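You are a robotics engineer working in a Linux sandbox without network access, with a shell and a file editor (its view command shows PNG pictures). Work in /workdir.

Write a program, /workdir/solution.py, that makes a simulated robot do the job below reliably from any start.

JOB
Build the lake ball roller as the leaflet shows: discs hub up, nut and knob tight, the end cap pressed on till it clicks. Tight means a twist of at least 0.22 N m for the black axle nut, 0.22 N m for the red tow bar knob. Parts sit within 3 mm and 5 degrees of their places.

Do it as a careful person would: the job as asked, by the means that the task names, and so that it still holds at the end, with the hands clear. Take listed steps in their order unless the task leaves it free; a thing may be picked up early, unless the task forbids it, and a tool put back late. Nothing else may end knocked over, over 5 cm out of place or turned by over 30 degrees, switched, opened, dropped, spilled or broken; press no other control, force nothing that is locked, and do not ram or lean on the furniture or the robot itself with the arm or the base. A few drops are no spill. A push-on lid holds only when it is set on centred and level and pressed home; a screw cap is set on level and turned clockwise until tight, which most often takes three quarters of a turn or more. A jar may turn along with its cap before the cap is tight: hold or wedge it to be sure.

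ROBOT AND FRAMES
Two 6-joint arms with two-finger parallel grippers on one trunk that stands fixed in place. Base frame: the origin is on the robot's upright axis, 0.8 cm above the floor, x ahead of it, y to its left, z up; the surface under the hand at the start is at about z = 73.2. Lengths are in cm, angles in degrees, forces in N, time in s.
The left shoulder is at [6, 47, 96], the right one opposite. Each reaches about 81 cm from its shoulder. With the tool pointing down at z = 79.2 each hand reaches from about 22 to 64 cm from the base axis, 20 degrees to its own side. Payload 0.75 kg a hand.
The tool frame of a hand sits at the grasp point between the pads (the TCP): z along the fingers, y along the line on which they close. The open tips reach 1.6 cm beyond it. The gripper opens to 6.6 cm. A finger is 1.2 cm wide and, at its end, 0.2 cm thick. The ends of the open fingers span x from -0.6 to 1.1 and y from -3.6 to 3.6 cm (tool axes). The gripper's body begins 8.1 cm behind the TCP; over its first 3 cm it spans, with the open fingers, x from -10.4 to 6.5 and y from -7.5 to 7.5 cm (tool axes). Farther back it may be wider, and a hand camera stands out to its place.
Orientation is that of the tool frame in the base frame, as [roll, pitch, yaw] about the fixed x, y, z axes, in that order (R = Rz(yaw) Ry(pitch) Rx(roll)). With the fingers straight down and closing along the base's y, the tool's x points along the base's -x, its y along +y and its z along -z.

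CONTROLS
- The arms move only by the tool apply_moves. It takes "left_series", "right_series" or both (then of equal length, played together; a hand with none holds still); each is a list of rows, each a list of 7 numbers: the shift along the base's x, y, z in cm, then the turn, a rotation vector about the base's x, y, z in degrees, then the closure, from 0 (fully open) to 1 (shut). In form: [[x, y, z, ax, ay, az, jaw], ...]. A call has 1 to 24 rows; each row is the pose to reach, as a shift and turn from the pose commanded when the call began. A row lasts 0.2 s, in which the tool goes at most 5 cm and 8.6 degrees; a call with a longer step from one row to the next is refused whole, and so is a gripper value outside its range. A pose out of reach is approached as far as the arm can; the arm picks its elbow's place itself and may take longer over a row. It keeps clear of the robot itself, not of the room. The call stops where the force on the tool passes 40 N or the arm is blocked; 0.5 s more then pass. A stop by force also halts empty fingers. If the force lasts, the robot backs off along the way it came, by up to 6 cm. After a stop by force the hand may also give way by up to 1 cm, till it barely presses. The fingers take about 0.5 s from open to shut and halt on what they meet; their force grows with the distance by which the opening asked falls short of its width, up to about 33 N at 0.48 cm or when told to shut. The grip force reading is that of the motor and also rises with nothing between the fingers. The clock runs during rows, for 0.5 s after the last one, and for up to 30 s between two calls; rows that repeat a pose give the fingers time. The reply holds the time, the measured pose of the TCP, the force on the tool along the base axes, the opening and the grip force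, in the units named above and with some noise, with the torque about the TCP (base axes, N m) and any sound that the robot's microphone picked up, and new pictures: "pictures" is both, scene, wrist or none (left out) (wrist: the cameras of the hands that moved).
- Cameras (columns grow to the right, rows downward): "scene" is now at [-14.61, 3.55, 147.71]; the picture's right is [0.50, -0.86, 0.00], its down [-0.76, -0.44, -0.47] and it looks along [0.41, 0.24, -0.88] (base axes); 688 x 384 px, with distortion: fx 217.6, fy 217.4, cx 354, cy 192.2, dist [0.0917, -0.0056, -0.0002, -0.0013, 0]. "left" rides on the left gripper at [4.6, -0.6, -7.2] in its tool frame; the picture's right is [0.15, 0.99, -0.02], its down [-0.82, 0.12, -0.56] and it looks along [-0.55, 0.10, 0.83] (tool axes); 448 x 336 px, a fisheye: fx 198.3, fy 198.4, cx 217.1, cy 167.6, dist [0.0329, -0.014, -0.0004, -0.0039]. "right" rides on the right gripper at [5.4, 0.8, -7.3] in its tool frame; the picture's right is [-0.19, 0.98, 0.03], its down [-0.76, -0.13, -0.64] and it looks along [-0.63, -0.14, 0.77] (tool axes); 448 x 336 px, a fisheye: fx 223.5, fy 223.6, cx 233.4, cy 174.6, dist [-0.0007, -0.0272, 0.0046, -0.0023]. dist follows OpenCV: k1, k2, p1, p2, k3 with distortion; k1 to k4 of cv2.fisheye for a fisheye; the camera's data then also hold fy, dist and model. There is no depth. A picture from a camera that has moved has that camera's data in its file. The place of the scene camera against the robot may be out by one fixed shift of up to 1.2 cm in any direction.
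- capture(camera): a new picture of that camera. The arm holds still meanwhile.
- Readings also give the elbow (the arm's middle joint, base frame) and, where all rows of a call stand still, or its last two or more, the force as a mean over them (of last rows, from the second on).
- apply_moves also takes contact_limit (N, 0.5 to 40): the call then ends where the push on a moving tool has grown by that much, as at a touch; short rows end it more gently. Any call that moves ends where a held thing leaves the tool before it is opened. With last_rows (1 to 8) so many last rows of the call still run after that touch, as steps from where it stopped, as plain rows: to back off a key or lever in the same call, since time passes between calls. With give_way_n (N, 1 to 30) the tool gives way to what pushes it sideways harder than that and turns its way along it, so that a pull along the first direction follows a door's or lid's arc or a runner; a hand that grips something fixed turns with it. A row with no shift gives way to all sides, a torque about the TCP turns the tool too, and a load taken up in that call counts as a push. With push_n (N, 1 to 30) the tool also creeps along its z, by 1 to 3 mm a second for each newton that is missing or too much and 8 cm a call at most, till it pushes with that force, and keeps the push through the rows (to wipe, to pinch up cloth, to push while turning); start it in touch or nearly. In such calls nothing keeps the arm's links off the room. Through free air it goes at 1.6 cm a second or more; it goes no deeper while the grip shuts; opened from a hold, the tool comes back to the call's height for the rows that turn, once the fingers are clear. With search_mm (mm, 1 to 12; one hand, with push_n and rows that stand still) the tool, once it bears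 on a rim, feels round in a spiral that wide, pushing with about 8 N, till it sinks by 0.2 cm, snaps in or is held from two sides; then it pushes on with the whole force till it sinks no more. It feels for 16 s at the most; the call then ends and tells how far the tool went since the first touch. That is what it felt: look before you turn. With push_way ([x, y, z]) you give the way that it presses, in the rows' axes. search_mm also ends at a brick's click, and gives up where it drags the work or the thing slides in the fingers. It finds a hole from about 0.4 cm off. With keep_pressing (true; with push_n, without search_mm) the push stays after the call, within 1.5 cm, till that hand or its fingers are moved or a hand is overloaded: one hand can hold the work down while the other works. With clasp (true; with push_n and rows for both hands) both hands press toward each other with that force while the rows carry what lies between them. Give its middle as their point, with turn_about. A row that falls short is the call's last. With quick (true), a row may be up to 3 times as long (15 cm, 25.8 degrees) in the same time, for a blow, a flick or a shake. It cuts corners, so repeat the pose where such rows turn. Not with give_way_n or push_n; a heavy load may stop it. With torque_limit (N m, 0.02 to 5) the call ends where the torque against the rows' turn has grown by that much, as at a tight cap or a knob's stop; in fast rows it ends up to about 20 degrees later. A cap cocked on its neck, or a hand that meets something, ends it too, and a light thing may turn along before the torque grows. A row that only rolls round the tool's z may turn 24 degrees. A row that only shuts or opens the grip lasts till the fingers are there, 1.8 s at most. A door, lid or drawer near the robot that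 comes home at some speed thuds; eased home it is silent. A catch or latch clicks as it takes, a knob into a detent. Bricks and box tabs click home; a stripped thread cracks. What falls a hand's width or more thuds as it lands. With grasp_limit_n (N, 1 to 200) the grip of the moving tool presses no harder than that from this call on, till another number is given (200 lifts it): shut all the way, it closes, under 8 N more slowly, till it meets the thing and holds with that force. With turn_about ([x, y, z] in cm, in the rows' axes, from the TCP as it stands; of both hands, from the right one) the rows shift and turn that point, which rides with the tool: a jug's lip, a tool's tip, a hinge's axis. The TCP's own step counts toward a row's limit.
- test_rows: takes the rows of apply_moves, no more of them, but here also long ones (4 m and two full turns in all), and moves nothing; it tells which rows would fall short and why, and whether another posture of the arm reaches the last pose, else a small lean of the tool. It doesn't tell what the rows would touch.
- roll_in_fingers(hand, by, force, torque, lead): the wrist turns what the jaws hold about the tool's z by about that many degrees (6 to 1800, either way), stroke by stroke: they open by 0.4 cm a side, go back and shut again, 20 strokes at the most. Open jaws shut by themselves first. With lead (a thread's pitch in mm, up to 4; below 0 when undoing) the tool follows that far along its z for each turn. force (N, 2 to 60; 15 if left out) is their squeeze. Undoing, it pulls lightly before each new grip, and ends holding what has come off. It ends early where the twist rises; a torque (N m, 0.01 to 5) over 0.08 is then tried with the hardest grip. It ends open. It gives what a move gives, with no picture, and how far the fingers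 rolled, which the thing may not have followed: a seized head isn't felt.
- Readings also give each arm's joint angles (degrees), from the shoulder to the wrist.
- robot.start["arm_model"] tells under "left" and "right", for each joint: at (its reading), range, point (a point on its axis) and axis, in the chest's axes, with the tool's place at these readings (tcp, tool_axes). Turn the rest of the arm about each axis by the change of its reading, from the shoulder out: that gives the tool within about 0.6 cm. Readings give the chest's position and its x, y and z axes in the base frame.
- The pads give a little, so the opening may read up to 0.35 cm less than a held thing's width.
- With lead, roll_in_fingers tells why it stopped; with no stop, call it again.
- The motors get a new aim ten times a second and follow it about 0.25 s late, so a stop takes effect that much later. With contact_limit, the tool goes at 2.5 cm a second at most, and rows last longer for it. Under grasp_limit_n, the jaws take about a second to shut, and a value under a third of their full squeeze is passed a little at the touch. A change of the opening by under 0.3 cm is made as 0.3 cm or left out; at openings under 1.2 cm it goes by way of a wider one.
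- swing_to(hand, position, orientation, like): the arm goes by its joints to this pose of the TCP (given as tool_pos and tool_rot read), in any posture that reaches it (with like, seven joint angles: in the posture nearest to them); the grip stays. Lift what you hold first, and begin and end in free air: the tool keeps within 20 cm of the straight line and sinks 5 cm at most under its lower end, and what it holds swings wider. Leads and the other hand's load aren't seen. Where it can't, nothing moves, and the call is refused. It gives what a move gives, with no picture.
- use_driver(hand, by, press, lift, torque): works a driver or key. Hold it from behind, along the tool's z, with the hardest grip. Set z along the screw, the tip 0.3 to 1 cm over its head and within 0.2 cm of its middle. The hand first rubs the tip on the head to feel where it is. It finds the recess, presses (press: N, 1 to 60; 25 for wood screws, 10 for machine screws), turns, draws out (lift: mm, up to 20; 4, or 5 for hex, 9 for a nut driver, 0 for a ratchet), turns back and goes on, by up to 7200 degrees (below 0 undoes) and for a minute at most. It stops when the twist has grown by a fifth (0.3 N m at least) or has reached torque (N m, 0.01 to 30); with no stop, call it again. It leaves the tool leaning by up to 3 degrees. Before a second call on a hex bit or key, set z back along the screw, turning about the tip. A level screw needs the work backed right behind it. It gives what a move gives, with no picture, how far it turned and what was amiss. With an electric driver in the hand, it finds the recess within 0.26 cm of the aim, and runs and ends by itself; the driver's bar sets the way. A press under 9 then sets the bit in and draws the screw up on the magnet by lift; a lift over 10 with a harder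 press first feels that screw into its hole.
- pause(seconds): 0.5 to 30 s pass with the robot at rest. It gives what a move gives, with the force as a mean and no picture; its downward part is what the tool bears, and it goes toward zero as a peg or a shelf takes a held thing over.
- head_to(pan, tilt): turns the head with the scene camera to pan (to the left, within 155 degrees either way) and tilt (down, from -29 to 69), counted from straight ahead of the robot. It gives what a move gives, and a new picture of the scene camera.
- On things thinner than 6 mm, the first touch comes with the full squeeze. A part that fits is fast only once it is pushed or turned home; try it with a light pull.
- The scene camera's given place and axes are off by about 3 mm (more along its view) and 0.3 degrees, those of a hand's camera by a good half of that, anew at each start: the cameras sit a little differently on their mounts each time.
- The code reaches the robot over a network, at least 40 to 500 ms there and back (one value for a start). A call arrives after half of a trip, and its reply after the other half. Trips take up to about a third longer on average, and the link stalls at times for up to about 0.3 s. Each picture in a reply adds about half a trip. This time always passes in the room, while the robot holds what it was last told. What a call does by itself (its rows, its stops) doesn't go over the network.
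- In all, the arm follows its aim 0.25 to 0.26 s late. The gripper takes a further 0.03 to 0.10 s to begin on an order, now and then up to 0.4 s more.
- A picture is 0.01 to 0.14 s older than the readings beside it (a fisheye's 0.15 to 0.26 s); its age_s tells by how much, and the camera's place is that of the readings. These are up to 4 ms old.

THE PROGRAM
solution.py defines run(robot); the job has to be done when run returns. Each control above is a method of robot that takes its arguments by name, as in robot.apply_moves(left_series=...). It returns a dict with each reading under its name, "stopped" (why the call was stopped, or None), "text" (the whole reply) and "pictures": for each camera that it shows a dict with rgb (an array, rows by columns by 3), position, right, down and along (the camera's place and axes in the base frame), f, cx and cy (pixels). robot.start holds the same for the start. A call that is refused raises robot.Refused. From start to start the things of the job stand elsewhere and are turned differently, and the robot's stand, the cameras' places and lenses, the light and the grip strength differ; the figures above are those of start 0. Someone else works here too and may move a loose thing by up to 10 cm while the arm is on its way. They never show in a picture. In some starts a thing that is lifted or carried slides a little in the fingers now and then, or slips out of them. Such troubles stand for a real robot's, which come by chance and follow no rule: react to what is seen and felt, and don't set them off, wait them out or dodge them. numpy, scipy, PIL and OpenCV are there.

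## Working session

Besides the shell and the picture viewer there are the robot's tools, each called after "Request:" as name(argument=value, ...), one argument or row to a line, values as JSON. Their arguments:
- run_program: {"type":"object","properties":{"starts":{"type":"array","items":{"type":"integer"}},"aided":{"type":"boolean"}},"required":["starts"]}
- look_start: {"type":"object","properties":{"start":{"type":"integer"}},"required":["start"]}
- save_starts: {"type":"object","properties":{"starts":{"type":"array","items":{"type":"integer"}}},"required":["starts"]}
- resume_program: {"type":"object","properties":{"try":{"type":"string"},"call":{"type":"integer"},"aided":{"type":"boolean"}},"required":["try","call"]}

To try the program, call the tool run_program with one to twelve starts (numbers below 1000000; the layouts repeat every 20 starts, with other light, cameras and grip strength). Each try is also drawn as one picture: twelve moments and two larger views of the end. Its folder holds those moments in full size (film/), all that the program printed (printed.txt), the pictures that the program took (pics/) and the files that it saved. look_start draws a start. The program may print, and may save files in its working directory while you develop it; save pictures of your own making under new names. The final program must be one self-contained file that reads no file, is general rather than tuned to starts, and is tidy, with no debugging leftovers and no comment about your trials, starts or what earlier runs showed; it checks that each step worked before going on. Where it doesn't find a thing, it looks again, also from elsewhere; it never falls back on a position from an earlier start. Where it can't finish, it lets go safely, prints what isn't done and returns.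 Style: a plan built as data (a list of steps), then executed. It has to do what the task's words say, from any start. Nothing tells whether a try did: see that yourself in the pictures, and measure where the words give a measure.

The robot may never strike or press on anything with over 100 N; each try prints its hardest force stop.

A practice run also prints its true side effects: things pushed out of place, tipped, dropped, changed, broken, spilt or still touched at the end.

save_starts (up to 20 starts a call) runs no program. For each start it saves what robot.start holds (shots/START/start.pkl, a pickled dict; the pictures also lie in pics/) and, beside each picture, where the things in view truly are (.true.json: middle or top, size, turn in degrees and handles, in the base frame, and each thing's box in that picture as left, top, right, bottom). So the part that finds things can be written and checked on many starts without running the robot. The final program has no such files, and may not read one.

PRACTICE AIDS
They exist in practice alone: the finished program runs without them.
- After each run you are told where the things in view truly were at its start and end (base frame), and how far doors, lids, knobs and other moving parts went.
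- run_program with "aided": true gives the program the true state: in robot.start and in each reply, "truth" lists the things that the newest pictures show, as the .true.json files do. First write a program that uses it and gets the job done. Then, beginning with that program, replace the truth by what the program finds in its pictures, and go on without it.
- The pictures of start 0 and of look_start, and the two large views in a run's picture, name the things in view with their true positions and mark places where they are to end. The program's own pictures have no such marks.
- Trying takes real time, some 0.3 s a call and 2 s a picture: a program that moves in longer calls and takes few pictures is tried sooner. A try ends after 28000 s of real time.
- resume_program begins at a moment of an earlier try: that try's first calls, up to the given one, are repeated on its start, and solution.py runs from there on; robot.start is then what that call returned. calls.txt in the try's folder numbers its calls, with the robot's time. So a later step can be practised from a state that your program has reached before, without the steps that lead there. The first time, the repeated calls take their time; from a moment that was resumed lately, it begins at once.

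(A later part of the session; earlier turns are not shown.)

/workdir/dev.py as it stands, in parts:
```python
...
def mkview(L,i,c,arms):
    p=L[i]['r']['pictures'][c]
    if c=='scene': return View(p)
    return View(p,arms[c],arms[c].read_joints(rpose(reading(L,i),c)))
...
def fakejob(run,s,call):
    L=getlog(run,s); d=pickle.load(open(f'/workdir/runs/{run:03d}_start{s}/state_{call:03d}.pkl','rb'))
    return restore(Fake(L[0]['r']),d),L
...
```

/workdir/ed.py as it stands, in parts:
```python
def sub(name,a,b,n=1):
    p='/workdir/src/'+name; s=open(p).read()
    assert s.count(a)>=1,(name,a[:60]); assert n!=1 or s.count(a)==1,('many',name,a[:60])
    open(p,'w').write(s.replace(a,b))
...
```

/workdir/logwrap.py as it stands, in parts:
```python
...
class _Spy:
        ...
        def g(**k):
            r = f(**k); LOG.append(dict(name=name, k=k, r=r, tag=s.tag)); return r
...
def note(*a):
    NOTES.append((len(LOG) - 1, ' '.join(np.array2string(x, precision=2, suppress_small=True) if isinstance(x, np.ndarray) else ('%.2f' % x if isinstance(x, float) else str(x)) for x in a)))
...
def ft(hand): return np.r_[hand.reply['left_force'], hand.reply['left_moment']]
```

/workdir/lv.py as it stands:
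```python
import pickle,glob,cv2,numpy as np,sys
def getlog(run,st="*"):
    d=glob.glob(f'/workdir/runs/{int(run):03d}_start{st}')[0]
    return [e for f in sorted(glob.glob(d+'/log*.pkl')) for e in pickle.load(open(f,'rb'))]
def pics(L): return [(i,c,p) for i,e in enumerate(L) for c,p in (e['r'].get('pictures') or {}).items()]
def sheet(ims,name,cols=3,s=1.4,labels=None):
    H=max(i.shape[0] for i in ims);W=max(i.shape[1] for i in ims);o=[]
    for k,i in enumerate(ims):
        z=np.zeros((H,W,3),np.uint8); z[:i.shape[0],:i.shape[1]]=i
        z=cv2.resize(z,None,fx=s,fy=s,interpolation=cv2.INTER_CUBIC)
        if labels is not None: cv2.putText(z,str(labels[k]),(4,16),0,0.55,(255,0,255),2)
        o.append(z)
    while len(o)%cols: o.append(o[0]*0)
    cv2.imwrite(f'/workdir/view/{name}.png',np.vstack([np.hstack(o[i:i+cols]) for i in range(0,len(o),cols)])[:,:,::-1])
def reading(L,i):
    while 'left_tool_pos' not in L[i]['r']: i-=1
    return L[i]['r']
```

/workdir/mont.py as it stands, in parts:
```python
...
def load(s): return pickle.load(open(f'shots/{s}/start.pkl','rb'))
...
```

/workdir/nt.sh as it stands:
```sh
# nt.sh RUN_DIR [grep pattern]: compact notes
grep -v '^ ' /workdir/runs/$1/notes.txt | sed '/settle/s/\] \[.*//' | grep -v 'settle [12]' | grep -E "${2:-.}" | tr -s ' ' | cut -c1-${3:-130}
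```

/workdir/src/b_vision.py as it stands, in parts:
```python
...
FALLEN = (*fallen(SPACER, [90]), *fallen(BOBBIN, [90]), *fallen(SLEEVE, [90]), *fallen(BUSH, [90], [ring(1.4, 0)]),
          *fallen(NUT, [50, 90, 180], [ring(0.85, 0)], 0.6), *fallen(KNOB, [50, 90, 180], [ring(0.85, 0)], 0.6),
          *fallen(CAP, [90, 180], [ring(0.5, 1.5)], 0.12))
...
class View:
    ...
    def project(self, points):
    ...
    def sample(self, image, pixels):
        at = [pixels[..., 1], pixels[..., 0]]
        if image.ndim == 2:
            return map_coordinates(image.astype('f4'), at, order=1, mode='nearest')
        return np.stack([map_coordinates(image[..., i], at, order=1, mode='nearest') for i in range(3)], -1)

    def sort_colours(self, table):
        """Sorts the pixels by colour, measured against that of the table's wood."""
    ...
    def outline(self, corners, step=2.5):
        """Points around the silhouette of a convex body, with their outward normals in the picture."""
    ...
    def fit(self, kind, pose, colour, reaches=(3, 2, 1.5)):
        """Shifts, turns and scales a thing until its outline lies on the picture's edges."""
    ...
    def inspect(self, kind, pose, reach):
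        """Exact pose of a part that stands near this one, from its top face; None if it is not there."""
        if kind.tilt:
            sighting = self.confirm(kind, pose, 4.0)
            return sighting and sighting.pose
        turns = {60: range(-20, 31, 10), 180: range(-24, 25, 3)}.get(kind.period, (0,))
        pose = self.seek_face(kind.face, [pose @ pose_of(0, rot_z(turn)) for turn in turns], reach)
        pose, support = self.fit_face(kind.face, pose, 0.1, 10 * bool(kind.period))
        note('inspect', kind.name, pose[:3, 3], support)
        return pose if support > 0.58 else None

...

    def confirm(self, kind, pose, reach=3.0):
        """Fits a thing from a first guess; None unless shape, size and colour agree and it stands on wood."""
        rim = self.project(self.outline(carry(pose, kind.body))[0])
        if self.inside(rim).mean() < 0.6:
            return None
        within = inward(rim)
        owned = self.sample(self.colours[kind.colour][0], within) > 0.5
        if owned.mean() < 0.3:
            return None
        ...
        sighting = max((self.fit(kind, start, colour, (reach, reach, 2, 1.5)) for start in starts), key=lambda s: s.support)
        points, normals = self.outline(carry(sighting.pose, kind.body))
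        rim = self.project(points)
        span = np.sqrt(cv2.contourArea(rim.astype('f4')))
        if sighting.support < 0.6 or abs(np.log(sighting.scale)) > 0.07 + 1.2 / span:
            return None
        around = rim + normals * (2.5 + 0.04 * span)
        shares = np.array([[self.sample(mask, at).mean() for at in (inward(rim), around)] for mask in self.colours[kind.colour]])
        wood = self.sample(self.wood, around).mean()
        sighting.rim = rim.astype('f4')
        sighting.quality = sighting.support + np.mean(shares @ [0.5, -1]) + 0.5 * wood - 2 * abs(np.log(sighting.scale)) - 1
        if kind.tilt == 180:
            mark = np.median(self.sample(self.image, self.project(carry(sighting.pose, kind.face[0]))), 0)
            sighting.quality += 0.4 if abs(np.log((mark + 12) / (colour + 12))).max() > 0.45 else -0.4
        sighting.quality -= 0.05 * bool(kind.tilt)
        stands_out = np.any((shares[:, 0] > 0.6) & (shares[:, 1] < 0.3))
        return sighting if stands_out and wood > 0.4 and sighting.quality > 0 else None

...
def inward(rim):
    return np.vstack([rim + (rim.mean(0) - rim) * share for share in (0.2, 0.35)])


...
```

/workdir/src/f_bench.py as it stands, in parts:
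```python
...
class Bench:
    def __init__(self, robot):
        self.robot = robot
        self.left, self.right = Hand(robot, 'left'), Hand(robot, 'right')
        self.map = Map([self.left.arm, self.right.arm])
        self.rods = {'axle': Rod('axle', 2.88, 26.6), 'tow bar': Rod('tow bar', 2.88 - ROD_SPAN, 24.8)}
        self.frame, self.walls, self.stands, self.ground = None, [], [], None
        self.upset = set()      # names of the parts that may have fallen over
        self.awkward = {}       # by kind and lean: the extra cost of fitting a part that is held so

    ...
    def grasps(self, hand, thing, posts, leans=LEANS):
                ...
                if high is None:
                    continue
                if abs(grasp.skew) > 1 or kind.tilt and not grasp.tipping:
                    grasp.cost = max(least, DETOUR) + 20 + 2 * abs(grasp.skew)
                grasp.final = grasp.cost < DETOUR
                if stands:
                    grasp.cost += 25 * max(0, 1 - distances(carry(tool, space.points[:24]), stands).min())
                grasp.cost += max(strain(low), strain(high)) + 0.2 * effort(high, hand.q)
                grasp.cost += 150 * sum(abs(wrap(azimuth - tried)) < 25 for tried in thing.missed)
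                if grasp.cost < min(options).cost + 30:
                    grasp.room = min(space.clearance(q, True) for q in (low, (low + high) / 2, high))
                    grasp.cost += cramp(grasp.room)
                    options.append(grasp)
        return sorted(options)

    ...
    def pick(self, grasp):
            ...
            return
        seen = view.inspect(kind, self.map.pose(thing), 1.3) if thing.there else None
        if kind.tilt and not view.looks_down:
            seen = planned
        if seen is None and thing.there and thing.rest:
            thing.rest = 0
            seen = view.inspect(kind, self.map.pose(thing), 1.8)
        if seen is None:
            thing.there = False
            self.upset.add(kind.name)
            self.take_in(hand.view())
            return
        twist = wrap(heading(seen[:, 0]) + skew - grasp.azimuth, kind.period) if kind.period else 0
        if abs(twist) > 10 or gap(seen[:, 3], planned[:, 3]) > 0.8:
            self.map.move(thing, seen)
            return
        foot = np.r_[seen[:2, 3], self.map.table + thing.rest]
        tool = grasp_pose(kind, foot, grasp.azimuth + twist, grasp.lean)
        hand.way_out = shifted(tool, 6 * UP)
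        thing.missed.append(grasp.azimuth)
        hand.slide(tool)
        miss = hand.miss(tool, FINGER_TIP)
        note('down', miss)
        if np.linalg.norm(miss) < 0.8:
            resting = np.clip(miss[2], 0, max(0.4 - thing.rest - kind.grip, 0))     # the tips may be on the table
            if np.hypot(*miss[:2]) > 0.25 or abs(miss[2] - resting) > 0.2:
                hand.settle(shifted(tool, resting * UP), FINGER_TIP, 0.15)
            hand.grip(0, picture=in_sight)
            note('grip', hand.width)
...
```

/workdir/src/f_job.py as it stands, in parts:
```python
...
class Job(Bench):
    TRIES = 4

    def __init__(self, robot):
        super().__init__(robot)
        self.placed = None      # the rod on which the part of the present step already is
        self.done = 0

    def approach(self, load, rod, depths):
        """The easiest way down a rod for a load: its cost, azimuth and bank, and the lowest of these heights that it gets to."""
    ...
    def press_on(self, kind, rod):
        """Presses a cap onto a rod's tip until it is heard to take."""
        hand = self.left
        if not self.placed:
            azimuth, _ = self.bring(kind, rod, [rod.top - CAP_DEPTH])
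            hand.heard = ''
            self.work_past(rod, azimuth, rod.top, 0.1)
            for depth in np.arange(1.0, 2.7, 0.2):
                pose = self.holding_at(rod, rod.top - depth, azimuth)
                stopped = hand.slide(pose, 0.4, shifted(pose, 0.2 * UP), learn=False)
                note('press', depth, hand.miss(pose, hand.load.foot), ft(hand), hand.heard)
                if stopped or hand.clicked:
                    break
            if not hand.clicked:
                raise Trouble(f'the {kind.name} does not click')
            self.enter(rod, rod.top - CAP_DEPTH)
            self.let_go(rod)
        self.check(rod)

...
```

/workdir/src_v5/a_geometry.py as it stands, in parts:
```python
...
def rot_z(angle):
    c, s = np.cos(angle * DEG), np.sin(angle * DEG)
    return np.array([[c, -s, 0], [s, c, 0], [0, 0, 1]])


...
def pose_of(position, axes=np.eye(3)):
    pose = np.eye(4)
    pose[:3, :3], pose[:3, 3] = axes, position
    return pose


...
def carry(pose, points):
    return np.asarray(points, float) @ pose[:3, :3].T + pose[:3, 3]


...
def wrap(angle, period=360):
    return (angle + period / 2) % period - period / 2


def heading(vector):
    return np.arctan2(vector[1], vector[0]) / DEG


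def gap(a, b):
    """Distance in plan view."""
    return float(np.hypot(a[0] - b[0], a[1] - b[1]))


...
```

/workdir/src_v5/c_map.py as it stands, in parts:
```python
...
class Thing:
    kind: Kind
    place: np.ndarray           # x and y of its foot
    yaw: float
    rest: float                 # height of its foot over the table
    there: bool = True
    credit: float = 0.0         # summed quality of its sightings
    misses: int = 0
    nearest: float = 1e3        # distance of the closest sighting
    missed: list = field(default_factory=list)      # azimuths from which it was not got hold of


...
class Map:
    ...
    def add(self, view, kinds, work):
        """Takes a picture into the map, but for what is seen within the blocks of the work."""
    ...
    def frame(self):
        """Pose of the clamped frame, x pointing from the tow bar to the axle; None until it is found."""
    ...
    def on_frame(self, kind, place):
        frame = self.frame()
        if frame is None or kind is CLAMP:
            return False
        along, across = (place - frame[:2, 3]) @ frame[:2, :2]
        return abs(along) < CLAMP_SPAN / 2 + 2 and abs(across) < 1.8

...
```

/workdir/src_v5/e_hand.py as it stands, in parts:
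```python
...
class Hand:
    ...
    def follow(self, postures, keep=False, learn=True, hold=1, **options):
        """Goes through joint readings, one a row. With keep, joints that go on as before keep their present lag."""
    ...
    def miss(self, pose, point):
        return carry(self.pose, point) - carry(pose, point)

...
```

View /workdir/view/a.png

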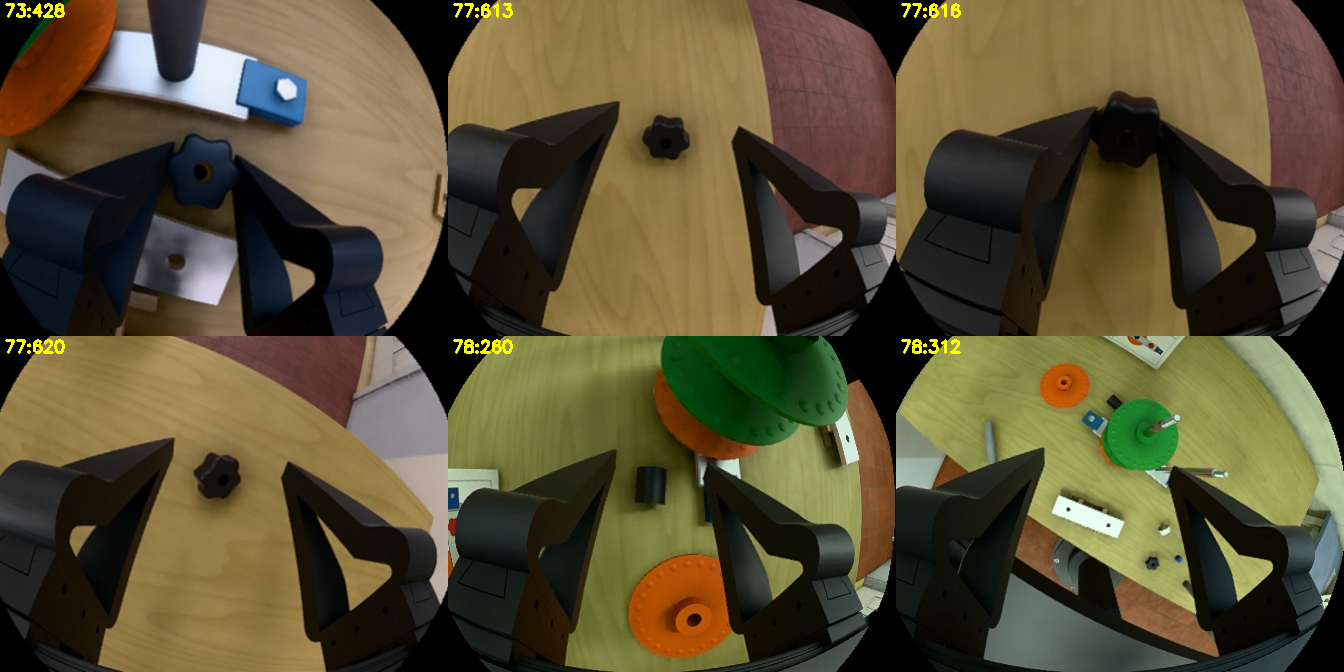

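```bash
cd /workdir && cat > tmp_a.py <<'EOF'
from dev import *
import dev, collections
for run,s in ((29,77),(29,73),(29,75),(29,76),(29,78),(29,74),(23,68)):
    L=getlog(run,s); c=collections.Counter()
    for e in L:
        for t in e['r'].get('truth',[]):
            if ('nut' in t['name'] or 'knob' in t['name'] or 'cap' in t['name']) and t['tilt']>8 and t['centre'][2]<78: c[t['name'],t['tilt'],tuple(t['foot_top_z'])]+=1
    print(s,[k for k,n in c.items() if n>2])
job,L=fakejob(29,78,int(sorted(glob.glob('runs/029_start78/state_*'))[-1][-7:-4])); arms={'left':job.left.arm,'right':job.right.arm}
v=mkview(L,260,'left',arms); v.sort_colours(job.map.table)
k=[k for k in FALLEN if 'spacer' in k.name][0]
pose=pose_of([57.34,40.88,job.map.table],rot_z(82.2))
s=v.confirm(k,pose,4.0); print(s and (s.support,s.scale,s.quality,s.pose[:3,3],heading(s.pose[:,0])), job.map.on_frame(k,np.array([57.34,40.88])), job.frame[:3,3])
rim=v.project(v.outline(carry(pose,k.body))[0]); w=inward(rim)
s=v.fit(k,pose,np.median(v.sample(v.image,w),0),(4,4,2,1.5)); print(s.support,s.scale,s.pose[:3,3])
pts,nm=v.outline(carry(s.pose,k.body)); rim=v.project(pts)
print([[round(float(v.sample(m,a).mean()),2) for a in (inward(rim),rim+nm*3.8)] for m in v.colours['black']], v.sample(v.wood,rim+nm*3.8).mean())
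EOF
OMP_NUM_THREADS=1 python3 tmp_a.py
```

```text
77 [('red tow bar knob', 90, (74.0, 77.1)), ('black axle nut', 37, (73.2, 77.4))]
73 [('red tow bar knob', 180, (74.4, 76.5)), ('black axle nut', 90, (73.6, 78.2)), ('red tow bar knob', 90, (74.4, 77.5))]
75 [('red tow bar knob', 180, (74.2, 76.3)), ('red tow bar knob', 90, (73.4, 78.0))]
76 [('red tow bar knob', 90, (73.6, 78.2)), ('black axle nut', 90, (74.4, 77.4))]
78 []
74 []
68 [('red tow bar knob', 37, (72.5, 76.7)), ('red tow bar knob', 90, (73.3, 76.3))]
None False [51.84 30.57 73.4 ]
0.9215686274509803 0.9915929246672 [57.38 40.85 73.61]
[[1.0, 0.53], [1.0, 0.12], [0.94, 0.0]] 0.23304327
```

```bash
cd /workdir && cat > tmp_b.py <<'EOF'
from ed import *
v,b,j='b_vision.py','f_bench.py','f_job.py'
sub(v,"[50, 90, 180]","[37, 90, 180]",2)
sub(v,"self.confirm(kind, pose, 4.0)","self.confirm(kind, pose, 4.0, on_wood=False)")
sub(v,"def confirm(self, kind, pose, reach=3.0):","def confirm(self, kind, pose, reach, on_wood=True):")
sub(v,"        wood = self.sample(self.wood, around).mean()\n","        wood = self.sample(self.wood, around).mean() if on_wood else 1.0\n")
sub('c_map.py',"    missed: list = field(default_factory=list)      # azimuths from which it was not got hold of\n","")
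sub(b,"""        self.awkward = {} ""","""        self.missed = []        # places and azimuths at which nothing was got hold of
        self.awkward = {} """)
sub(b,"grasp.cost += 150 * sum(abs(wrap(azimuth - tried)) < 25 for tried in thing.missed)","grasp.cost += 150 * sum(gap(foot, place) < 1.5 and abs(wrap(azimuth - tried)) < 25 for place, tried in self.missed)")
sub(b,"""            thing.there = False
            self.upset.add(kind.name)
""","""            thing.there = False
            self.missed.append((thing.place, grasp.azimuth))
            self.upset.add(kind.name)
""")
sub(b,"        thing.missed.append(grasp.azimuth)\n","        self.missed.append((foot, grasp.azimuth))\n")
sub(b,"""        thing.there = False
        hand.load = Load""","""        thing.there = False
        self.missed.pop()
        hand.load = Load""")
sub(j,"TRIES = 4","TRIES = 6")
sub(j,"""            if not hand.clicked:
                raise""","""            hand.follow([hand.q], learn=False, hold=2)
            note('eased', hand.miss(pose, hand.load.foot), ft(hand))
            if not hand.clicked:
                raise""")
EOF
python3 tmp_b.py; sh build.sh; python3 -c "import solution"
```

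```text
(no output)
```

Request:
run_program(
  starts=[100,101,102,103,104,105,106,107,108,109,110,111],
  aided=true,
)

```text
start 100: the program ran to its end; ended at 1890 s after 631 calls; force stops 0; side effects: none; picture: runs/030_start100/film.png
truly, at the start (base frame, cm): white bush middle [32.1, 7.5, 73.8], turned -108.0 degrees; orange disc middle [60.6, 11.9, 74.0], turned -178.0 degrees; black spacer middle [46.5, 15.7, 74.5], turned 45.0 degrees; green disc middle [42.6, 46.4, 74.0], turned 113.0 degrees; black spacer middle [32.2, -23.7, 74.5], turned -16.0 degrees; green disc middle [67.6, 66.0, 74.0], turned -74.0 degrees; black spacer middle [47.9, 28.0, 74.5], turned -131.0 degrees; green disc middle [47.9, 66.4, 74.0], turned 120.0 degrees; black spacer middle [60.9, -7.1, 74.5], turned 88.0 degrees; orange disc middle [59.9, 49.7, 74.0], turned -176.0 degrees; white bush middle [41.2, -8.2, 73.8], turned -14.0 degrees; grey sleeve middle [48.2, -1.9, 79.0], turned -124.0 degrees; yellow rope bobbin middle [40.3, -13.4, 74.4], turned -43.0 degrees; grey sleeve middle [47.2, -7.4, 79.0], turned 139.0 degrees; side bar middle [38.9, 19.6, 75.2], turned -66.0 degrees; black axle nut middle [32.1, 2.7, 74.2], turned 33.0 degrees
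truly, at the end (base frame, cm): orange disc middle [54.4, 29.6, 76.0], turned 174.0 degrees; black spacer middle [54.6, 29.6, 82.5], turned 25.0 degrees; green disc middle [54.5, 29.6, 80.3], turned 34.0 degrees; green disc middle [54.5, 29.5, 89.0], turned -46.0 degrees; green disc middle [54.4, 29.6, 84.6], turned 39.0 degrees; orange disc middle [54.4, 29.5, 93.3], turned -118.0 degrees; grey sleeve middle [53.4, 20.4, 78.8], turned 3.0 degrees; yellow rope bobbin middle [53.4, 20.4, 84.7], turned 55.0 degrees; grey sleeve middle [53.5, 20.5, 90.7], turned -165.0 degrees; side bar middle [53.9, 25.0, 96.1], turned 84.0 degrees; black axle nut middle [54.5, 29.6, 97.5], turned 167.0 degrees; red tow bar knob middle [53.4, 20.5, 97.5], turned 103.0 degrees; blue end cap middle [54.5, 29.6, 99.6], turned 139.0 degrees
The roller is built.

start 101: the program ran to its end; ended at 2001 s after 660 calls; force stops 1, the hardest at 43 N; side effects: none; picture: runs/030_start101/film.png
truly, at the start (base frame, cm): white bush middle [38.5, 7.5, 74.2], turned 26.0 degrees; orange disc middle [40.6, 56.4, 74.4], turned -177.0 degrees; black spacer middle [34.7, -7.2, 74.9], turned 73.0 degrees; green disc middle [29.9, 35.2, 74.4], turned 31.0 degrees; black spacer middle [27.3, -4.9, 74.9], turned 151.0 degrees; green disc middle [51.1, 33.1, 74.4], turned -165.0 degrees; black spacer middle [61.3, -19.7, 74.9], turned 171.0 degrees; green disc middle [54.9, 8.2, 74.4], turned 21.0 degrees; black spacer middle [29.5, 22.2, 74.9], turned 93.0 degrees; orange disc middle [22.7, 54.8, 74.4], turned 177.0 degrees; white bush middle [36.5, 16.4, 74.2], turned -54.0 degrees; grey sleeve middle [42.3, -15.5, 79.4], turned 58.0 degrees; yellow rope bobbin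 middle [53.8, -4.4, 74.8], turned 149.0 degrees; grey sleeve middle [43.2, -19.0, 79.4], turned -13.0 degrees; side bar middle [25.8, 11.2, 75.6], turned 101.0 degrees; black axle nut middle [33.1, -14.6, 74.6], turned -156.0 degrees
truly, at the end (base frame, cm): orange disc middle [42.0, 20.7, 76.4], turned 64.0 degrees; green disc middle [42.0, 20.8, 85.1], turned -167.0 degrees; green disc middle [42.0, 20.8, 89.4], turned -108.0 degrees; green disc middle [42.0, 20.8, 80.8], turned -111.0 degrees; orange disc middle [42.0, 20.8, 93.8], turned 3.0 degrees; grey sleeve middle [43.0, 11.5, 79.2], turned 108.0 degrees; yellow rope bobbin middle [43.0, 11.6, 85.2], turned -157.0 degrees; grey sleeve middle [43.1, 11.6, 91.2], turned 102.0 degrees; side bar middle [42.6, 16.1, 96.5], turned -83.0 degrees; black axle nut middle [42.1, 20.8, 97.9], turned -86.0 degrees; red tow bar knob middle [43.0, 11.6, 97.9], turned -80.0 degrees; blue end cap middle [42.1, 20.8, 100.0], turned 15.0 degrees
press on blue end cap (axle): the blue end cap does not click
The roller is built.

start 102: the program ran to its end; ended at 1765 s after 581 calls; force stops 0; side effects: none; picture: runs/030_start102/film.png
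truly, at the start (base frame, cm): white bush middle [45.3, 0.3, 74.7], turned 167.0 degrees; orange disc middle [29.6, 38.1, 74.9], turned -175.0 degrees; black spacer middle [52.7, -14.6, 75.4], turned -157.0 degrees; green disc middle [45.6, 55.9, 74.9], turned -26.0 degrees; black spacer middle [46.5, -8.5, 75.4], turned 117.0 degrees; green disc middle [52.9, 12.2, 74.9], turned 180.0 degrees; black spacer middle [56.2, -0.4, 75.4], turned 118.0 degrees; green disc middle [27.7, 62.3, 74.9], turned -47.0 degrees; black spacer middle [31.1, 25.6, 75.4], turned 61.0 degrees; orange disc middle [47.8, 40.1, 74.9], turned -29.0 degrees; white bush middle [33.1, 12.9, 74.7], turned -27.0 degrees; grey sleeve middle [33.3, -13.8, 79.9], turned -70.0 degrees; yellow rope bobbin middle [35.9, -31.6, 75.3], turned 179.0 degrees; grey sleeve middle [33.1, -18.4, 79.9], turned 95.0 degrees; side bar middle [27.3, 16.3, 76.1], turned 111.0 degrees; black axle nut middle [23.3, 0.4, 75.1], turned 156.0 degrees
truly, at the end (base frame, cm): orange disc middle [43.4, 24.3, 94.3], turned -8.0 degrees; green disc middle [43.4, 24.3, 85.6], turned -105.0 degrees; black spacer middle [43.3, 24.3, 83.4], turned 157.0 degrees; green disc middle [43.3, 24.3, 81.3], turned -23.0 degrees; green disc middle [43.3, 24.2, 89.9], turned -167.0 degrees; orange disc middle [43.4, 24.3, 76.9], turned -77.0 degrees; grey sleeve middle [43.4, 15.1, 79.7], turned 46.0 degrees; yellow rope bobbin middle [43.5, 15.1, 85.7], turned -28.0 degrees; grey sleeve middle [43.4, 15.0, 91.7], turned -178.0 degrees; side bar middle [43.3, 19.6, 97.0], turned -90.0 degrees; black axle nut middle [43.3, 24.3, 98.4], turned -84.0 degrees; red tow bar knob middle [43.4, 15.1, 98.4], turned 41.0 degrees; blue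 end cap middle [43.3, 24.3, 100.5], turned 134.0 degrees
The roller is built.

start 103: the program ran to its end; ended at 1903 s after 619 calls; force stops 0; side effects: none; picture: runs/030_start103/film.png
truly, at the start (base frame, cm): white bush middle [33.4, -25.9, 75.2], turned -152.0 degrees; black spacer middle [30.1, 30.2, 76.0], turned -143.0 degrees; green disc middle [60.4, 47.1, 75.5], turned 172.0 degrees; black spacer middle [25.1, -13.5, 76.0], turned 160.0 degrees; green disc middle [66.9, 18.2, 75.5], turned 79.0 degrees; black spacer middle [25.6, -1.3, 76.0], turned -80.0 degrees; green disc middle [42.8, 69.9, 75.5], turned -88.0 degrees; black spacer middle [29.5, -22.8, 76.0], turned -22.0 degrees; orange disc middle [42.0, 50.0, 75.5], turned -10.0 degrees; white bush middle [46.2, 7.4, 75.2], turned 104.0 degrees; grey sleeve middle [39.3, -3.8, 80.4], turned -89.0 degrees; yellow rope bobbin middle [46.7, -8.7, 75.8], turned -42.0 degrees; grey sleeve middle [39.0, -7.5, 80.4], turned 27.0 degrees; side bar middle [36.2, 31.0, 76.6], turned 80.0 degrees; black axle nut middle [56.6, 18.5, 75.7], turned 140.0 degrees; red tow bar knob middle [55.6, -18.8, 75.7], turned 97.0 degrees
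truly, at the end (base frame, cm): orange disc middle [49.1, 32.2, 77.5], turned 75.0 degrees; green disc middle [49.1, 32.1, 86.1], turned -130.0 degrees; black spacer middle [49.2, 32.1, 84.0], turned -69.0 degrees; green disc middle [49.1, 32.2, 90.5], turned 79.0 degrees; black spacer middle [49.1, 32.1, 79.6], turned 66.0 degrees; green disc middle [49.1, 32.0, 81.8], turned 168.0 degrees; orange disc middle [49.2, 32.1, 94.8], turned -169.0 degrees; grey sleeve middle [48.4, 22.9, 80.2], turned 47.0 degrees; yellow rope bobbin middle [48.4, 22.9, 86.2], turned 2.0 degrees; grey sleeve middle [48.4, 23.0, 92.2], turned 101.0 degrees; side bar middle [48.8, 27.5, 97.5], turned -95.0 degrees; black axle nut middle [49.1, 32.1, 99.0], turned -9.0 degrees; red tow bar knob middle [48.4, 22.9, 99.0], turned -69.0 degrees; blue end cap middle [49.1, 32.1, 101.1], turned -74.0 degrees
The roller is built.

start 104: the program ran to its end; ended at 2202 s after 726 calls; force stops 0; side effects: none; picture: runs/030_start104/film.png
truly, at the start (base frame, cm): white bush middle [41.8, -27.6, 74.9], turned -149.0 degrees; orange disc middle [51.3, 67.9, 75.1], turned 13.0 degrees; black spacer middle [55.0, -12.7, 75.6], turned 82.0 degrees; green disc middle [69.2, 61.6, 75.1], turned -103.0 degrees; black spacer middle [51.5, 31.5, 75.6], turned -93.0 degrees; green disc middle [54.8, 41.6, 75.1], turned 171.0 degrees; black spacer middle [57.6, 2.5, 75.6], turned -9.0 degrees; green disc middle [71.0, -17.3, 75.1], turned -55.0 degrees; black spacer middle [39.4, 9.8, 75.6], turned 118.0 degrees; orange disc middle [70.7, 37.5, 75.1], turned 159.0 degrees; white bush middle [51.3, 14.1, 74.9], turned 14.0 degrees; grey sleeve middle [48.9, -2.7,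 80.1], turned 160.0 degrees; yellow rope bobbin middle [40.3, -7.4, 75.5], turned 136.0 degrees; grey sleeve middle [46.6, -10.1, 80.1], turned -47.0 degrees; side bar middle [44.5, 26.4, 76.3], turned 82.0 degrees; black axle nut middle [51.8, -32.4, 75.3], turned -162.0 degrees
truly, at the end (base frame, cm): orange disc middle [60.6, 24.0, 77.1], turned -90.0 degrees; green disc middle [60.5, 24.0, 81.4], turned -156.0 degrees; green disc middle [60.6, 24.0, 85.8], turned -80.0 degrees; green disc middle [60.6, 24.0, 90.1], turned -84.0 degrees; orange disc middle [60.6, 24.0, 94.4], turned -159.0 degrees; grey sleeve middle [59.6, 14.9, 79.9], turned 156.0 degrees; yellow rope bobbin middle [59.6, 14.9, 85.9], turned -148.0 degrees; grey sleeve middle [59.7, 14.8, 91.9], turned -31.0 degrees; side bar middle [60.0, 19.5, 97.2], turned 84.0 degrees; black axle nut middle [60.6, 24.0, 98.6], turned 162.0 degrees; red tow bar knob middle [59.6, 14.9, 98.6], turned -29.0 degrees; blue end cap middle [60.6, 24.0, 100.7], turned 135.0 degrees
The roller is built.

start 105: the program ran to its end; ended at 2166 s after 758 calls; force stops 0; side effects: none; picture: runs/030_start105/film.png
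truly, at the start (base frame, cm): white bush middle [37.5, 19.5, 74.0], turned -57.0 degrees; orange disc middle [68.9, -16.0, 74.2], turned -96.0 degrees; black spacer middle [27.0, 30.1, 74.7], turned -64.0 degrees; green disc middle [37.5, 28.3, 74.2], turned -83.0 degrees; black spacer middle [30.5, -9.6, 74.7], turned -123.0 degrees; green disc middle [46.1, 45.5, 74.2], turned 65.0 degrees; black spacer middle [46.2, -30.5, 74.7], turned -90.0 degrees; green disc middle [32.6, 46.0, 74.2], turned 112.0 degrees; black spacer middle [45.4, -5.2, 74.7], turned 28.0 degrees; orange disc middle [57.9, 19.9, 74.2], turned -171.0 degrees; white bush middle [63.1, 3.8, 74.0], turned 2.0 degrees; grey sleeve middle [50.9, -30.6, 79.2], turned -55.0 degrees; yellow rope bobbin middle [42.3, -8.8, 74.6], turned 32.0 degrees; grey sleeve middle [54.2, -34.3, 79.2], turned -139.0 degrees; side bar middle [29.2, 14.2, 75.4], turned -88.0 degrees; black axle nut middle [34.2, -37.8, 74.4], turned 95.0 degrees
truly, at the end (base frame, cm): orange disc middle [49.0, 12.7, 93.5], turned -78.0 degrees; green disc middle [49.0, 12.6, 80.5], turned 178.0 degrees; green disc middle [48.9, 12.7, 84.9], turned -31.0 degrees; black spacer middle [49.0, 12.7, 87.0], turned 168.0 degrees; green disc middle [48.9, 12.6, 89.2], turned -1.0 degrees; black spacer middle [49.0, 12.7, 91.4], turned 148.0 degrees; orange disc middle [49.0, 12.7, 76.2], turned 149.0 degrees; grey sleeve middle [50.0, 3.4, 79.0], turned -3.0 degrees; yellow rope bobbin middle [50.1, 3.4, 85.0], turned -75.0 degrees; grey sleeve middle [49.9, 3.5, 91.0], turned -11.0 degrees; side bar middle [49.6, 8.0, 96.3], turned 97.0 degrees; black axle nut middle [49.0, 12.6, 97.7], turned -161.0 degrees; red tow bar knob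 middle [50.0, 3.5, 97.7], turned 35.0 degrees; blue end cap middle [49.0, 12.6, 99.8], turned -105.0 degrees
The roller is built.

start 106: the program ran to its end; ended at 1830 s after 661 calls; force stops 0; side effects: none; picture: runs/030_start106/film.png
truly, at the start (base frame, cm): white bush middle [31.7, -3.6, 75.3], turned 70.0 degrees; orange disc middle [46.4, 64.1, 75.5], turned -36.0 degrees; black spacer middle [38.4, 22.6, 76.0], turned 130.0 degrees; green disc middle [29.8, 44.2, 75.5], turned 100.0 degrees; black spacer middle [30.0, -12.6, 76.0], turned 119.0 degrees; green disc middle [55.3, 15.8, 75.5], turned -154.0 degrees; black spacer middle [23.4, 17.3, 76.0], turned 0.0 degrees; green disc middle [24.5, 69.1, 75.5], turned -9.0 degrees; black spacer middle [59.0, -5.5, 76.0], turned -155.0 degrees; orange disc middle [54.7, 30.7, 75.5], turned -7.0 degrees; white bush middle [38.1, 11.9, 75.3], turned 177.0 degrees; grey sleeve middle [46.9, -2.3, 80.5], turned 12.0 degrees; yellow rope bobbin middle [31.8, 2.3, 75.9], turned 56.0 degrees; grey sleeve middle [44.7, -9.7, 80.5], turned -144.0 degrees; side bar middle [30.3, 27.7, 76.7], turned 89.0 degrees; black axle nut middle [30.9, -18.6, 75.7], turned 110.0 degrees
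truly, at the end (base frame, cm): white bush middle [41.9, 32.6, 96.3], turned 168.0 degrees; orange disc middle [41.8, 32.5, 77.5], turned -106.0 degrees; green disc middle [41.8, 32.5, 81.8], turned -68.0 degrees; green disc middle [41.8, 32.5, 86.2], turned -167.0 degrees; green disc middle [41.9, 32.6, 90.5], turned -161.0 degrees; orange disc middle [41.8, 32.6, 94.8], turned 145.0 degrees; grey sleeve middle [42.6, 23.3, 80.3], turned 73.0 degrees; yellow rope bobbin middle [42.6, 23.4, 86.3], turned -76.0 degrees; grey sleeve middle [42.6, 23.3, 92.3], turned -70.0 degrees; side bar middle [42.3, 27.9, 97.6], turned -85.0 degrees; black axle nut middle [41.8, 32.5, 99.0], turned -69.0 degrees; red tow bar knob middle [42.6, 23.4, 99.0], turned -126.0 degrees; blue end cap middle [41.8, 32.5, 101.1], turned -71.0 degrees
The roller is built.

start 107: the program ran to its end; ended at 1697 s after 561 calls; force stops 0; side effects: none; picture: runs/030_start107/film.png
truly, at the start (base frame, cm): white bush middle [29.8, 7.5, 75.1], turned 20.0 degrees; orange disc middle [55.0, 74.3, 75.4], turned -85.0 degrees; black spacer middle [65.7, -6.8, 75.9], turned 68.0 degrees; green disc middle [51.7, 57.3, 75.4], turned -173.0 degrees; black spacer middle [37.1, -1.3, 75.9], turned -2.0 degrees; green disc middle [52.9, 14.1, 75.4], turned 21.0 degrees; black spacer middle [25.5, 17.4, 75.9], turned 103.0 degrees; green disc middle [37.0, 78.8, 75.4], turned -92.0 degrees; black spacer middle [55.8, 28.9, 75.9], turned 85.0 degrees; orange disc middle [36.5, 58.1, 75.4], turned 3.0 degrees; white bush middle [36.9, -6.8, 75.1], turned -100.0 degrees; grey sleeve middle [44.6, -0.1, 80.3], turned 13.0 degrees; yellow rope bobbin middle [33.5,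 21.7, 75.7], turned 95.0 degrees; grey sleeve middle [45.8, -5.8, 80.3], turned 171.0 degrees; side bar middle [30.4, 38.6, 76.5], turned -147.0 degrees; black axle nut middle [27.2, -14.3, 75.6], turned -145.0 degrees
truly, at the end (base frame, cm): orange disc middle [47.9, 38.7, 94.7], turned -141.0 degrees; green disc middle [47.9, 38.8, 90.3], turned -170.0 degrees; green disc middle [47.9, 38.7, 86.0], turned 35.0 degrees; green disc middle [47.9, 38.8, 81.7], turned 123.0 degrees; orange disc middle [47.9, 38.7, 77.4], turned 117.0 degrees; grey sleeve middle [47.3, 29.6, 80.1], turned 77.0 degrees; yellow rope bobbin middle [47.4, 29.6, 86.1], turned 79.0 degrees; grey sleeve middle [47.4, 29.6, 92.1], turned -107.0 degrees; side bar middle [47.7, 34.1, 97.4], turned -93.0 degrees; black axle nut middle [47.9, 38.7, 98.9], turned -57.0 degrees; red tow bar knob middle [47.3, 29.6, 98.9], turned 63.0 degrees; blue end cap middle [47.9, 38.7, 100.9], turned 134.0 degrees; bar rest middle [29.2, 39.3, 75.3], turned -112.0 degrees
The roller is built.

start 108: the program ran to its end; ended at 1989 s after 641 calls; force stops 0; side effects: none; picture: runs/030_start108/film.png
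truly, at the start (base frame, cm): white bush middle [33.8, 3.3, 73.9], turned -75.0 degrees; orange disc middle [41.1, 61.4, 74.1], turned -37.0 degrees; black spacer middle [45.8, -10.9, 74.6], turned 14.0 degrees; green disc middle [54.9, 27.2, 74.1], turned -152.0 degrees; black spacer middle [35.9, 12.5, 74.6], turned 136.0 degrees; green disc middle [56.3, -8.7, 74.1], turned -172.0 degrees; black spacer middle [24.7, -10.8, 74.6], turned 90.0 degrees; green disc middle [25.1, 54.5, 74.1], turned 6.0 degrees; black spacer middle [37.7, -0.8, 74.6], turned -160.0 degrees; orange disc middle [27.4, 42.2, 74.1], turned -71.0 degrees; white bush middle [52.1, -23.1, 73.9], turned -146.0 degrees; grey sleeve middle [42.2, -16.1, 79.1], turned 128.0 degrees; yellow rope bobbin middle [47.4, -24.6, 74.5], turned -149.0 degrees; grey sleeve middle [41.0, -19.8, 79.1], turned 2.0 degrees; side bar middle [27.3, 20.8, 75.3], turned 145.0 degrees; black axle nut middle [36.1, 22.2, 74.3], turned -89.0 degrees
truly, at the end (base frame, cm): orange disc middle [43.2, 24.8, 93.4], turned -127.0 degrees; green disc middle [43.2, 24.8, 84.7], turned -137.0 degrees; green disc middle [43.2, 24.8, 89.1], turned 81.0 degrees; green disc middle [43.2, 24.8, 80.4], turned -126.0 degrees; orange disc middle [43.2, 24.7, 76.1], turned -173.0 degrees; grey sleeve middle [43.7, 15.6, 78.9], turned -110.0 degrees; yellow rope bobbin middle [43.6, 15.6, 84.8], turned 28.0 degrees; grey sleeve middle [43.6, 15.5, 90.8], turned 116.0 degrees; side bar middle [43.4, 20.1, 96.2], turned -88.0 degrees; black axle nut middle [43.2, 24.8, 97.6], turned -140.0 degrees; red tow bar knob middle [43.6, 15.6, 97.6], turned 160.0 degrees; blue end cap middle [43.2, 24.8, 99.7], turned -67.0 degrees
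The roller is built.

start 109: the program ran to its end; ended at 1688 s after 576 calls; force stops 0; side effects: none; picture: runs/030_start109/film.png
truly, at the start (base frame, cm): white bush middle [55.5, 19.1, 74.0], turned -59.0 degrees; orange disc middle [50.1, 67.3, 74.2], turned 94.0 degrees; black spacer middle [25.8, 9.0, 74.7], turned -96.0 degrees; green disc middle [62.1, 28.4, 74.2], turned -79.0 degrees; black spacer middle [30.0, -19.8, 74.7], turned 153.0 degrees; green disc middle [55.6, 5.9, 74.2], turned 58.0 degrees; black spacer middle [24.3, -16.9, 74.7], turned 54.0 degrees; green disc middle [47.5, 52.9, 74.2], turned 166.0 degrees; black spacer middle [60.2, -18.4, 74.7], turned 84.0 degrees; orange disc middle [34.4, 52.7, 74.2], turned -78.0 degrees; white bush middle [39.5, 34.4, 74.0], turned 74.0 degrees; grey sleeve middle [32.4, -4.4, 79.2], turned -64.0 degrees; yellow rope bobbin middle [38.2, 12.0, 74.6], turned -152.0 degrees; grey sleeve middle [30.7, -10.5, 79.2], turned 66.0 degrees; side bar middle [28.6, 34.9, 75.4], turned -87.0 degrees; black axle nut middle [30.3, 17.2, 74.4], turned 20.0 degrees
truly, at the end (base frame, cm): orange disc middle [46.4, 30.4, 93.5], turned 30.0 degrees; green disc middle [46.4, 30.5, 89.2], turned 9.0 degrees; green disc middle [46.4, 30.4, 84.9], turned 74.0 degrees; green disc middle [46.4, 30.5, 80.5], turned 62.0 degrees; orange disc middle [46.4, 30.4, 76.2], turned -164.0 degrees; grey sleeve middle [46.1, 21.3, 79.0], turned 109.0 degrees; yellow rope bobbin middle [46.1, 21.3, 85.0], turned -135.0 degrees; grey sleeve middle [46.1, 21.2, 91.0], turned -154.0 degrees; side bar middle [46.3, 25.7, 96.3], turned 88.0 degrees; black axle nut middle [46.4, 30.4, 97.7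], turned -71.0 degrees; red tow bar knob middle [46.1, 21.2, 97.7], turned 111.0 degrees; blue end cap middle [46.4, 30.4, 99.8], turned -14.0 degrees
The roller is built.

start 110: the program ran to its end; ended at 1984 s after 658 calls; force stops 0; side effects: none; picture: runs/030_start110/film.png
truly, at the start (base frame, cm): white bush middle [23.9, -4.8, 74.6], turned -1.0 degrees; orange disc middle [48.8, -4.9, 74.8], turned 110.0 degrees; black spacer middle [31.8, 18.4, 75.3], turned 40.0 degrees; green disc middle [56.1, 14.4, 74.8], turned 91.0 degrees; black spacer middle [54.7, -22.3, 75.3], turned 147.0 degrees; green disc middle [42.9, 37.3, 74.8], turned 13.0 degrees; black spacer middle [40.3, -1.8, 75.3], turned 172.0 degrees; green disc middle [30.7, 65.9, 74.8], turned 131.0 degrees; black spacer middle [66.5, -15.8, 75.3], turned 77.0 degrees; orange disc middle [24.1, 30.6, 74.8], turned -170.0 degrees; white bush middle [30.6, -0.8, 74.6], turned 20.0 degrees; grey sleeve middle [42.2, -20.4, 79.8], turned -144.0 degrees; yellow rope bobbin middle [24.6, -25.3, 75.2], turned 8.0 degrees; grey sleeve middle [44.1, -23.0, 79.8], turned -23.0 degrees; side bar middle [25.1, 12.3, 76.0], turned -93.0 degrees; black axle nut middle [50.5, -15.2, 75.0], turned -120.0 degrees
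truly, at the end (base frame, cm): orange disc middle [42.2, 18.3, 94.2], turned 134.0 degrees; black spacer middle [42.3, 18.2, 83.3], turned -50.0 degrees; green disc middle [42.2, 18.3, 85.5], turned -144.0 degrees; green disc middle [42.3, 18.3, 81.2], turned -40.0 degrees; green disc middle [42.3, 18.3, 89.8], turned 22.0 degrees; orange disc middle [42.3, 18.2, 76.8], turned -3.0 degrees; grey sleeve middle [43.2, 9.1, 91.6], turned -33.0 degrees; yellow rope bobbin middle [43.0, 9.1, 85.6], turned 152.0 degrees; grey sleeve middle [43.1, 9.1, 79.6], turned 104.0 degrees; side bar middle [42.7, 13.6, 96.9], turned -85.0 degrees; black axle nut middle [42.2, 18.3, 98.3], turned -29.0 degrees; red tow bar knob middle [43.1, 9.1, 98.3], turned 144.0 degrees; blue end cap middle [42.2, 18.3, 100.4], turned 107.0 degrees
The roller is built.

start 111: the program ran to its end; ended at 1937 s after 573 calls; force stops 0; side effects: none; picture: runs/030_start111/film.png
truly, at the start (base frame, cm): white bush middle [39.2, -16.4, 74.3], turned -103.0 degrees; orange disc middle [58.3, 73.5, 74.5], turned -82.0 degrees; black spacer middle [44.3, -8.8, 75.0], turned 81.0 degrees; green disc middle [30.3, 43.5, 74.5], turned -105.0 degrees; black spacer middle [56.8, 3.8, 75.0], turned 155.0 degrees; green disc middle [61.5, 25.4, 74.5], turned -96.0 degrees; black spacer middle [36.8, 9.1, 75.0], turned -121.0 degrees; green disc middle [53.8, 47.4, 74.5], turned -121.0 degrees; black spacer middle [38.7, 19.4, 75.0], turned 26.0 degrees; orange disc middle [37.2, 60.9, 74.5], turned -66.0 degrees; white bush middle [37.0, 33.7, 74.3], turned -94.0 degrees; grey sleeve middle [34.6, -3.9, 79.5], turned 77.0 degrees; yellow rope bobbin middle [51.3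, -22.2, 74.9], turned 166.0 degrees; grey sleeve middle [36.3, -9.2, 79.5], turned -131.0 degrees; side bar middle [31.2, 21.1, 75.7], turned 53.0 degrees; black axle nut middle [24.9, 25.6, 74.7], turned 145.0 degrees
truly, at the end (base frame, cm): orange disc middle [47.0, 30.2, 93.8], turned -56.0 degrees; green disc middle [47.0, 30.1, 80.8], turned 73.0 degrees; green disc middle [47.0, 30.1, 89.5], turned 2.0 degrees; green disc middle [47.0, 30.1, 85.2], turned -58.0 degrees; orange disc middle [47.0, 30.2, 76.5], turned -156.0 degrees; grey sleeve middle [47.0, 20.9, 79.3], turned -160.0 degrees; yellow rope bobbin middle [47.0, 21.0, 85.3], turned 107.0 degrees; grey sleeve middle [47.0, 20.9, 91.3], turned -63.0 degrees; side bar middle [47.1, 25.5, 96.6], turned -90.0 degrees; black axle nut middle [47.0, 30.1, 98.0], turned -9.0 degrees; red tow bar knob middle [47.0, 20.9, 98.0], turned -126.0 degrees; blue end cap middle [47.0, 30.1, 100.1], turned -34.0 degrees
The roller is built.
```

```bash
cd /workdir && cp -r src src_v6; sh nt.sh 030_start101 . 130 | sed -n '/press on/,$p' | grep -E 'past|press|STOP|eased|TROUBLE|regard|tip|shows|approach'; grep -h eased runs/030*/notes.txt | tr -s ' ' | cut -c1-80; python3 - <<'EOF'
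import sys; sys.path.insert(0,'/workdir')
from lv import *
import os
best=None
for s in (100,103,104,109,111):
    L=getlog(30,s)
    for i,c,p in pics(L):
        if c=='scene': continue
        im=np.array(p['rgb']).astype(int); g=im.mean(2)
        w=((im.max(2)-im.min(2))<35)&(g>170)
        e=abs(cv2.Laplacian(g.astype('f4'),cv2.CV_32F))>40
        sc=(cv2.dilate(w.astype('u1'),np.ones((5,5)))&e).sum()
        if best is None or sc>best[0]: best=(sc,s,i,p['rgb'])
print(best[:3])
cv2.imwrite('/workdir/view/b.png',cv2.resize(np.array(best[3]),None,fx=2.5,fy=2.5,interpolation=cv2.INTER_CUBIC)[...,::-1])
EOF
ls view pics
```

```text
603 ===== press on blue end cap (axle)
610 approach [ 8.1 351.67 0. 25.75 35.08]
613 regard [0. 0.02 0.01] 0.88 0.00
615 past 26.60 0 0.10
616 press 1.00 [ 0.1 -0.04 0.12] [-1.8 -1. 11.7 0.16 0.2 0.1 ] 
617 press 1.20 [ 0.11 -0.04 0.32] [-0.5 -1.3 14.1 0.17 0.15 0.15] 
618 press 1.40 [ 0.11 -0.06 0.5 ] [-1.5 -1.7 16.2 0.17 0.11 0.15] 
619 press 1.60 [ 0.11 -0.06 0.69] [-2.7 1.6 14.6 -0.05 -0.1 -0.08] 
620 press 1.80 [ 0.08 -0.06 0.64] [ 1.1 -1.3 20. 0.1 0.05 0.1 ] 
621 press 2.00 [ 0.08 -0.03 0.36] [-0.8 0.8 21.7 0.15 0.04 0.16] 
622 press 2.20 [ 0.1 -0.02 0.55] [-3.2 1. 25.1 0.1 0.15 0.13] 
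623 press 2.40 [ 0.15 -0.04 0.73] [-6.4 0.9 33.1 0.1 0.15 0.18] 
624 STOP stopped in row 2 (left hand): the force on the tool passed its limit at 43 N (the readings are from after the stop); the 
625 press 2.60 [ 0.16 -0.05 0.99] [-2.5 1.4 7.7 -0.1 0. -0.01] 
626 eased [ 0.16 -0.03 0.99] [-3.6 2.6 6.2 -0.14 -0.06 -0.07]
626 TROUBLE the blue end cap does not click
629 regard [ 0.17 -0.06 0.78] 0.95 -0.10
639 approach [ 7.59 351.67 0. 25.75 35.01]
641 regard [ 0.02 -0.02 0.1 ] 0.87 -0.02
647 past 26.60 0 0.04
648 press 1.00 [ 0.05 -0.11 0.2 ] [-2.4 0.7 7.5 0.18 0.2 0.17] 
649 press 1.20 [ 0.11 -0.11 0.37] [-1.4 -1.3 15.4 0.17 0.12 0.15] 
650 press 1.40 [ 0.12 -0.11 0.57] [-2.5 -0.6 16.1 0.13 0.12 0.17] 
651 press 1.60 [ 0.11 -0.07 0.63] [ 0.7 -1.7 18.7 0.14 0.04 0.08] 
652 press 1.80 [ 0.08 -0.05 0.62] [ 0.2 -1.5 20.8 0.07 0.07 0.08] 
653 press 2.00 [ 0.06 -0.06 0.37] [-1.3 -0.4 24.5 0.15 0.06 0.15] snap
654 eased [ 0.06 -0.06 0.39] [-3.4 3.1 4.6 -0.08 -0.07 -0.07]
657 shows blue end cap 0.83 1.00
626 eased [0.1 0.01 0.6 ] [-6. 0.9 9.3 0.24 0.24 0.11]
626 eased [ 0.16 -0.03 0.99] [-3.6 2.6 6.2 -0.14 -0.06 -0.07]
654 eased [ 0.06 -0.06 0.39] [-3.4 3.1 4.6 -0.08 -0.07 -0.07]
575 eased [ 0.05 -0.09 0.61] [-6.3 2.2 9.1 0.02 -0.13 -0.01]
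614 eased [ 0.05 -0. 0.59] [-0.6 -2. 12.5 0.18 0.22 0.15]
721 eased [ 0.11 -0.03 0.93] [-5.3 1.5 6.9 0.09 0.02 0.07]
752 eased [ 0.13 -0.07 0.78] [-2.5 -1.5 10.4 0.17 -0.03 0.16]
656 eased [ 0.08 -0.03 0.5 ] [-5.1 2.4 7.4 -0.17 -0.1 -0.06]
556 eased [ 0.06 -0.03 0.76] [-1.8 -2.4 8.7 0.13 0.1 0.1 ]
635 eased [ 0.09 -0.07 0.6 ] [-6.1 2.4 7.2 -0.1 -0.18 -0.06]
571 eased [0.1 0.02 0.87] [-0.7 -1. 9.2 0.18 0. 0.11]
652 eased [ 0.02 -0.09 0.68] [-5. 1.1 7.4 -0.09 -0.19 -0.05]
568 eased [ 0.13 -0.04 0.51] [-2.7 -0.3 9.4 0.22 0.11 0.06]
(np.uint64(8766), 109, 22)
pics:

view:
a.png
b.png
c.png
m0.png
m1.png
```

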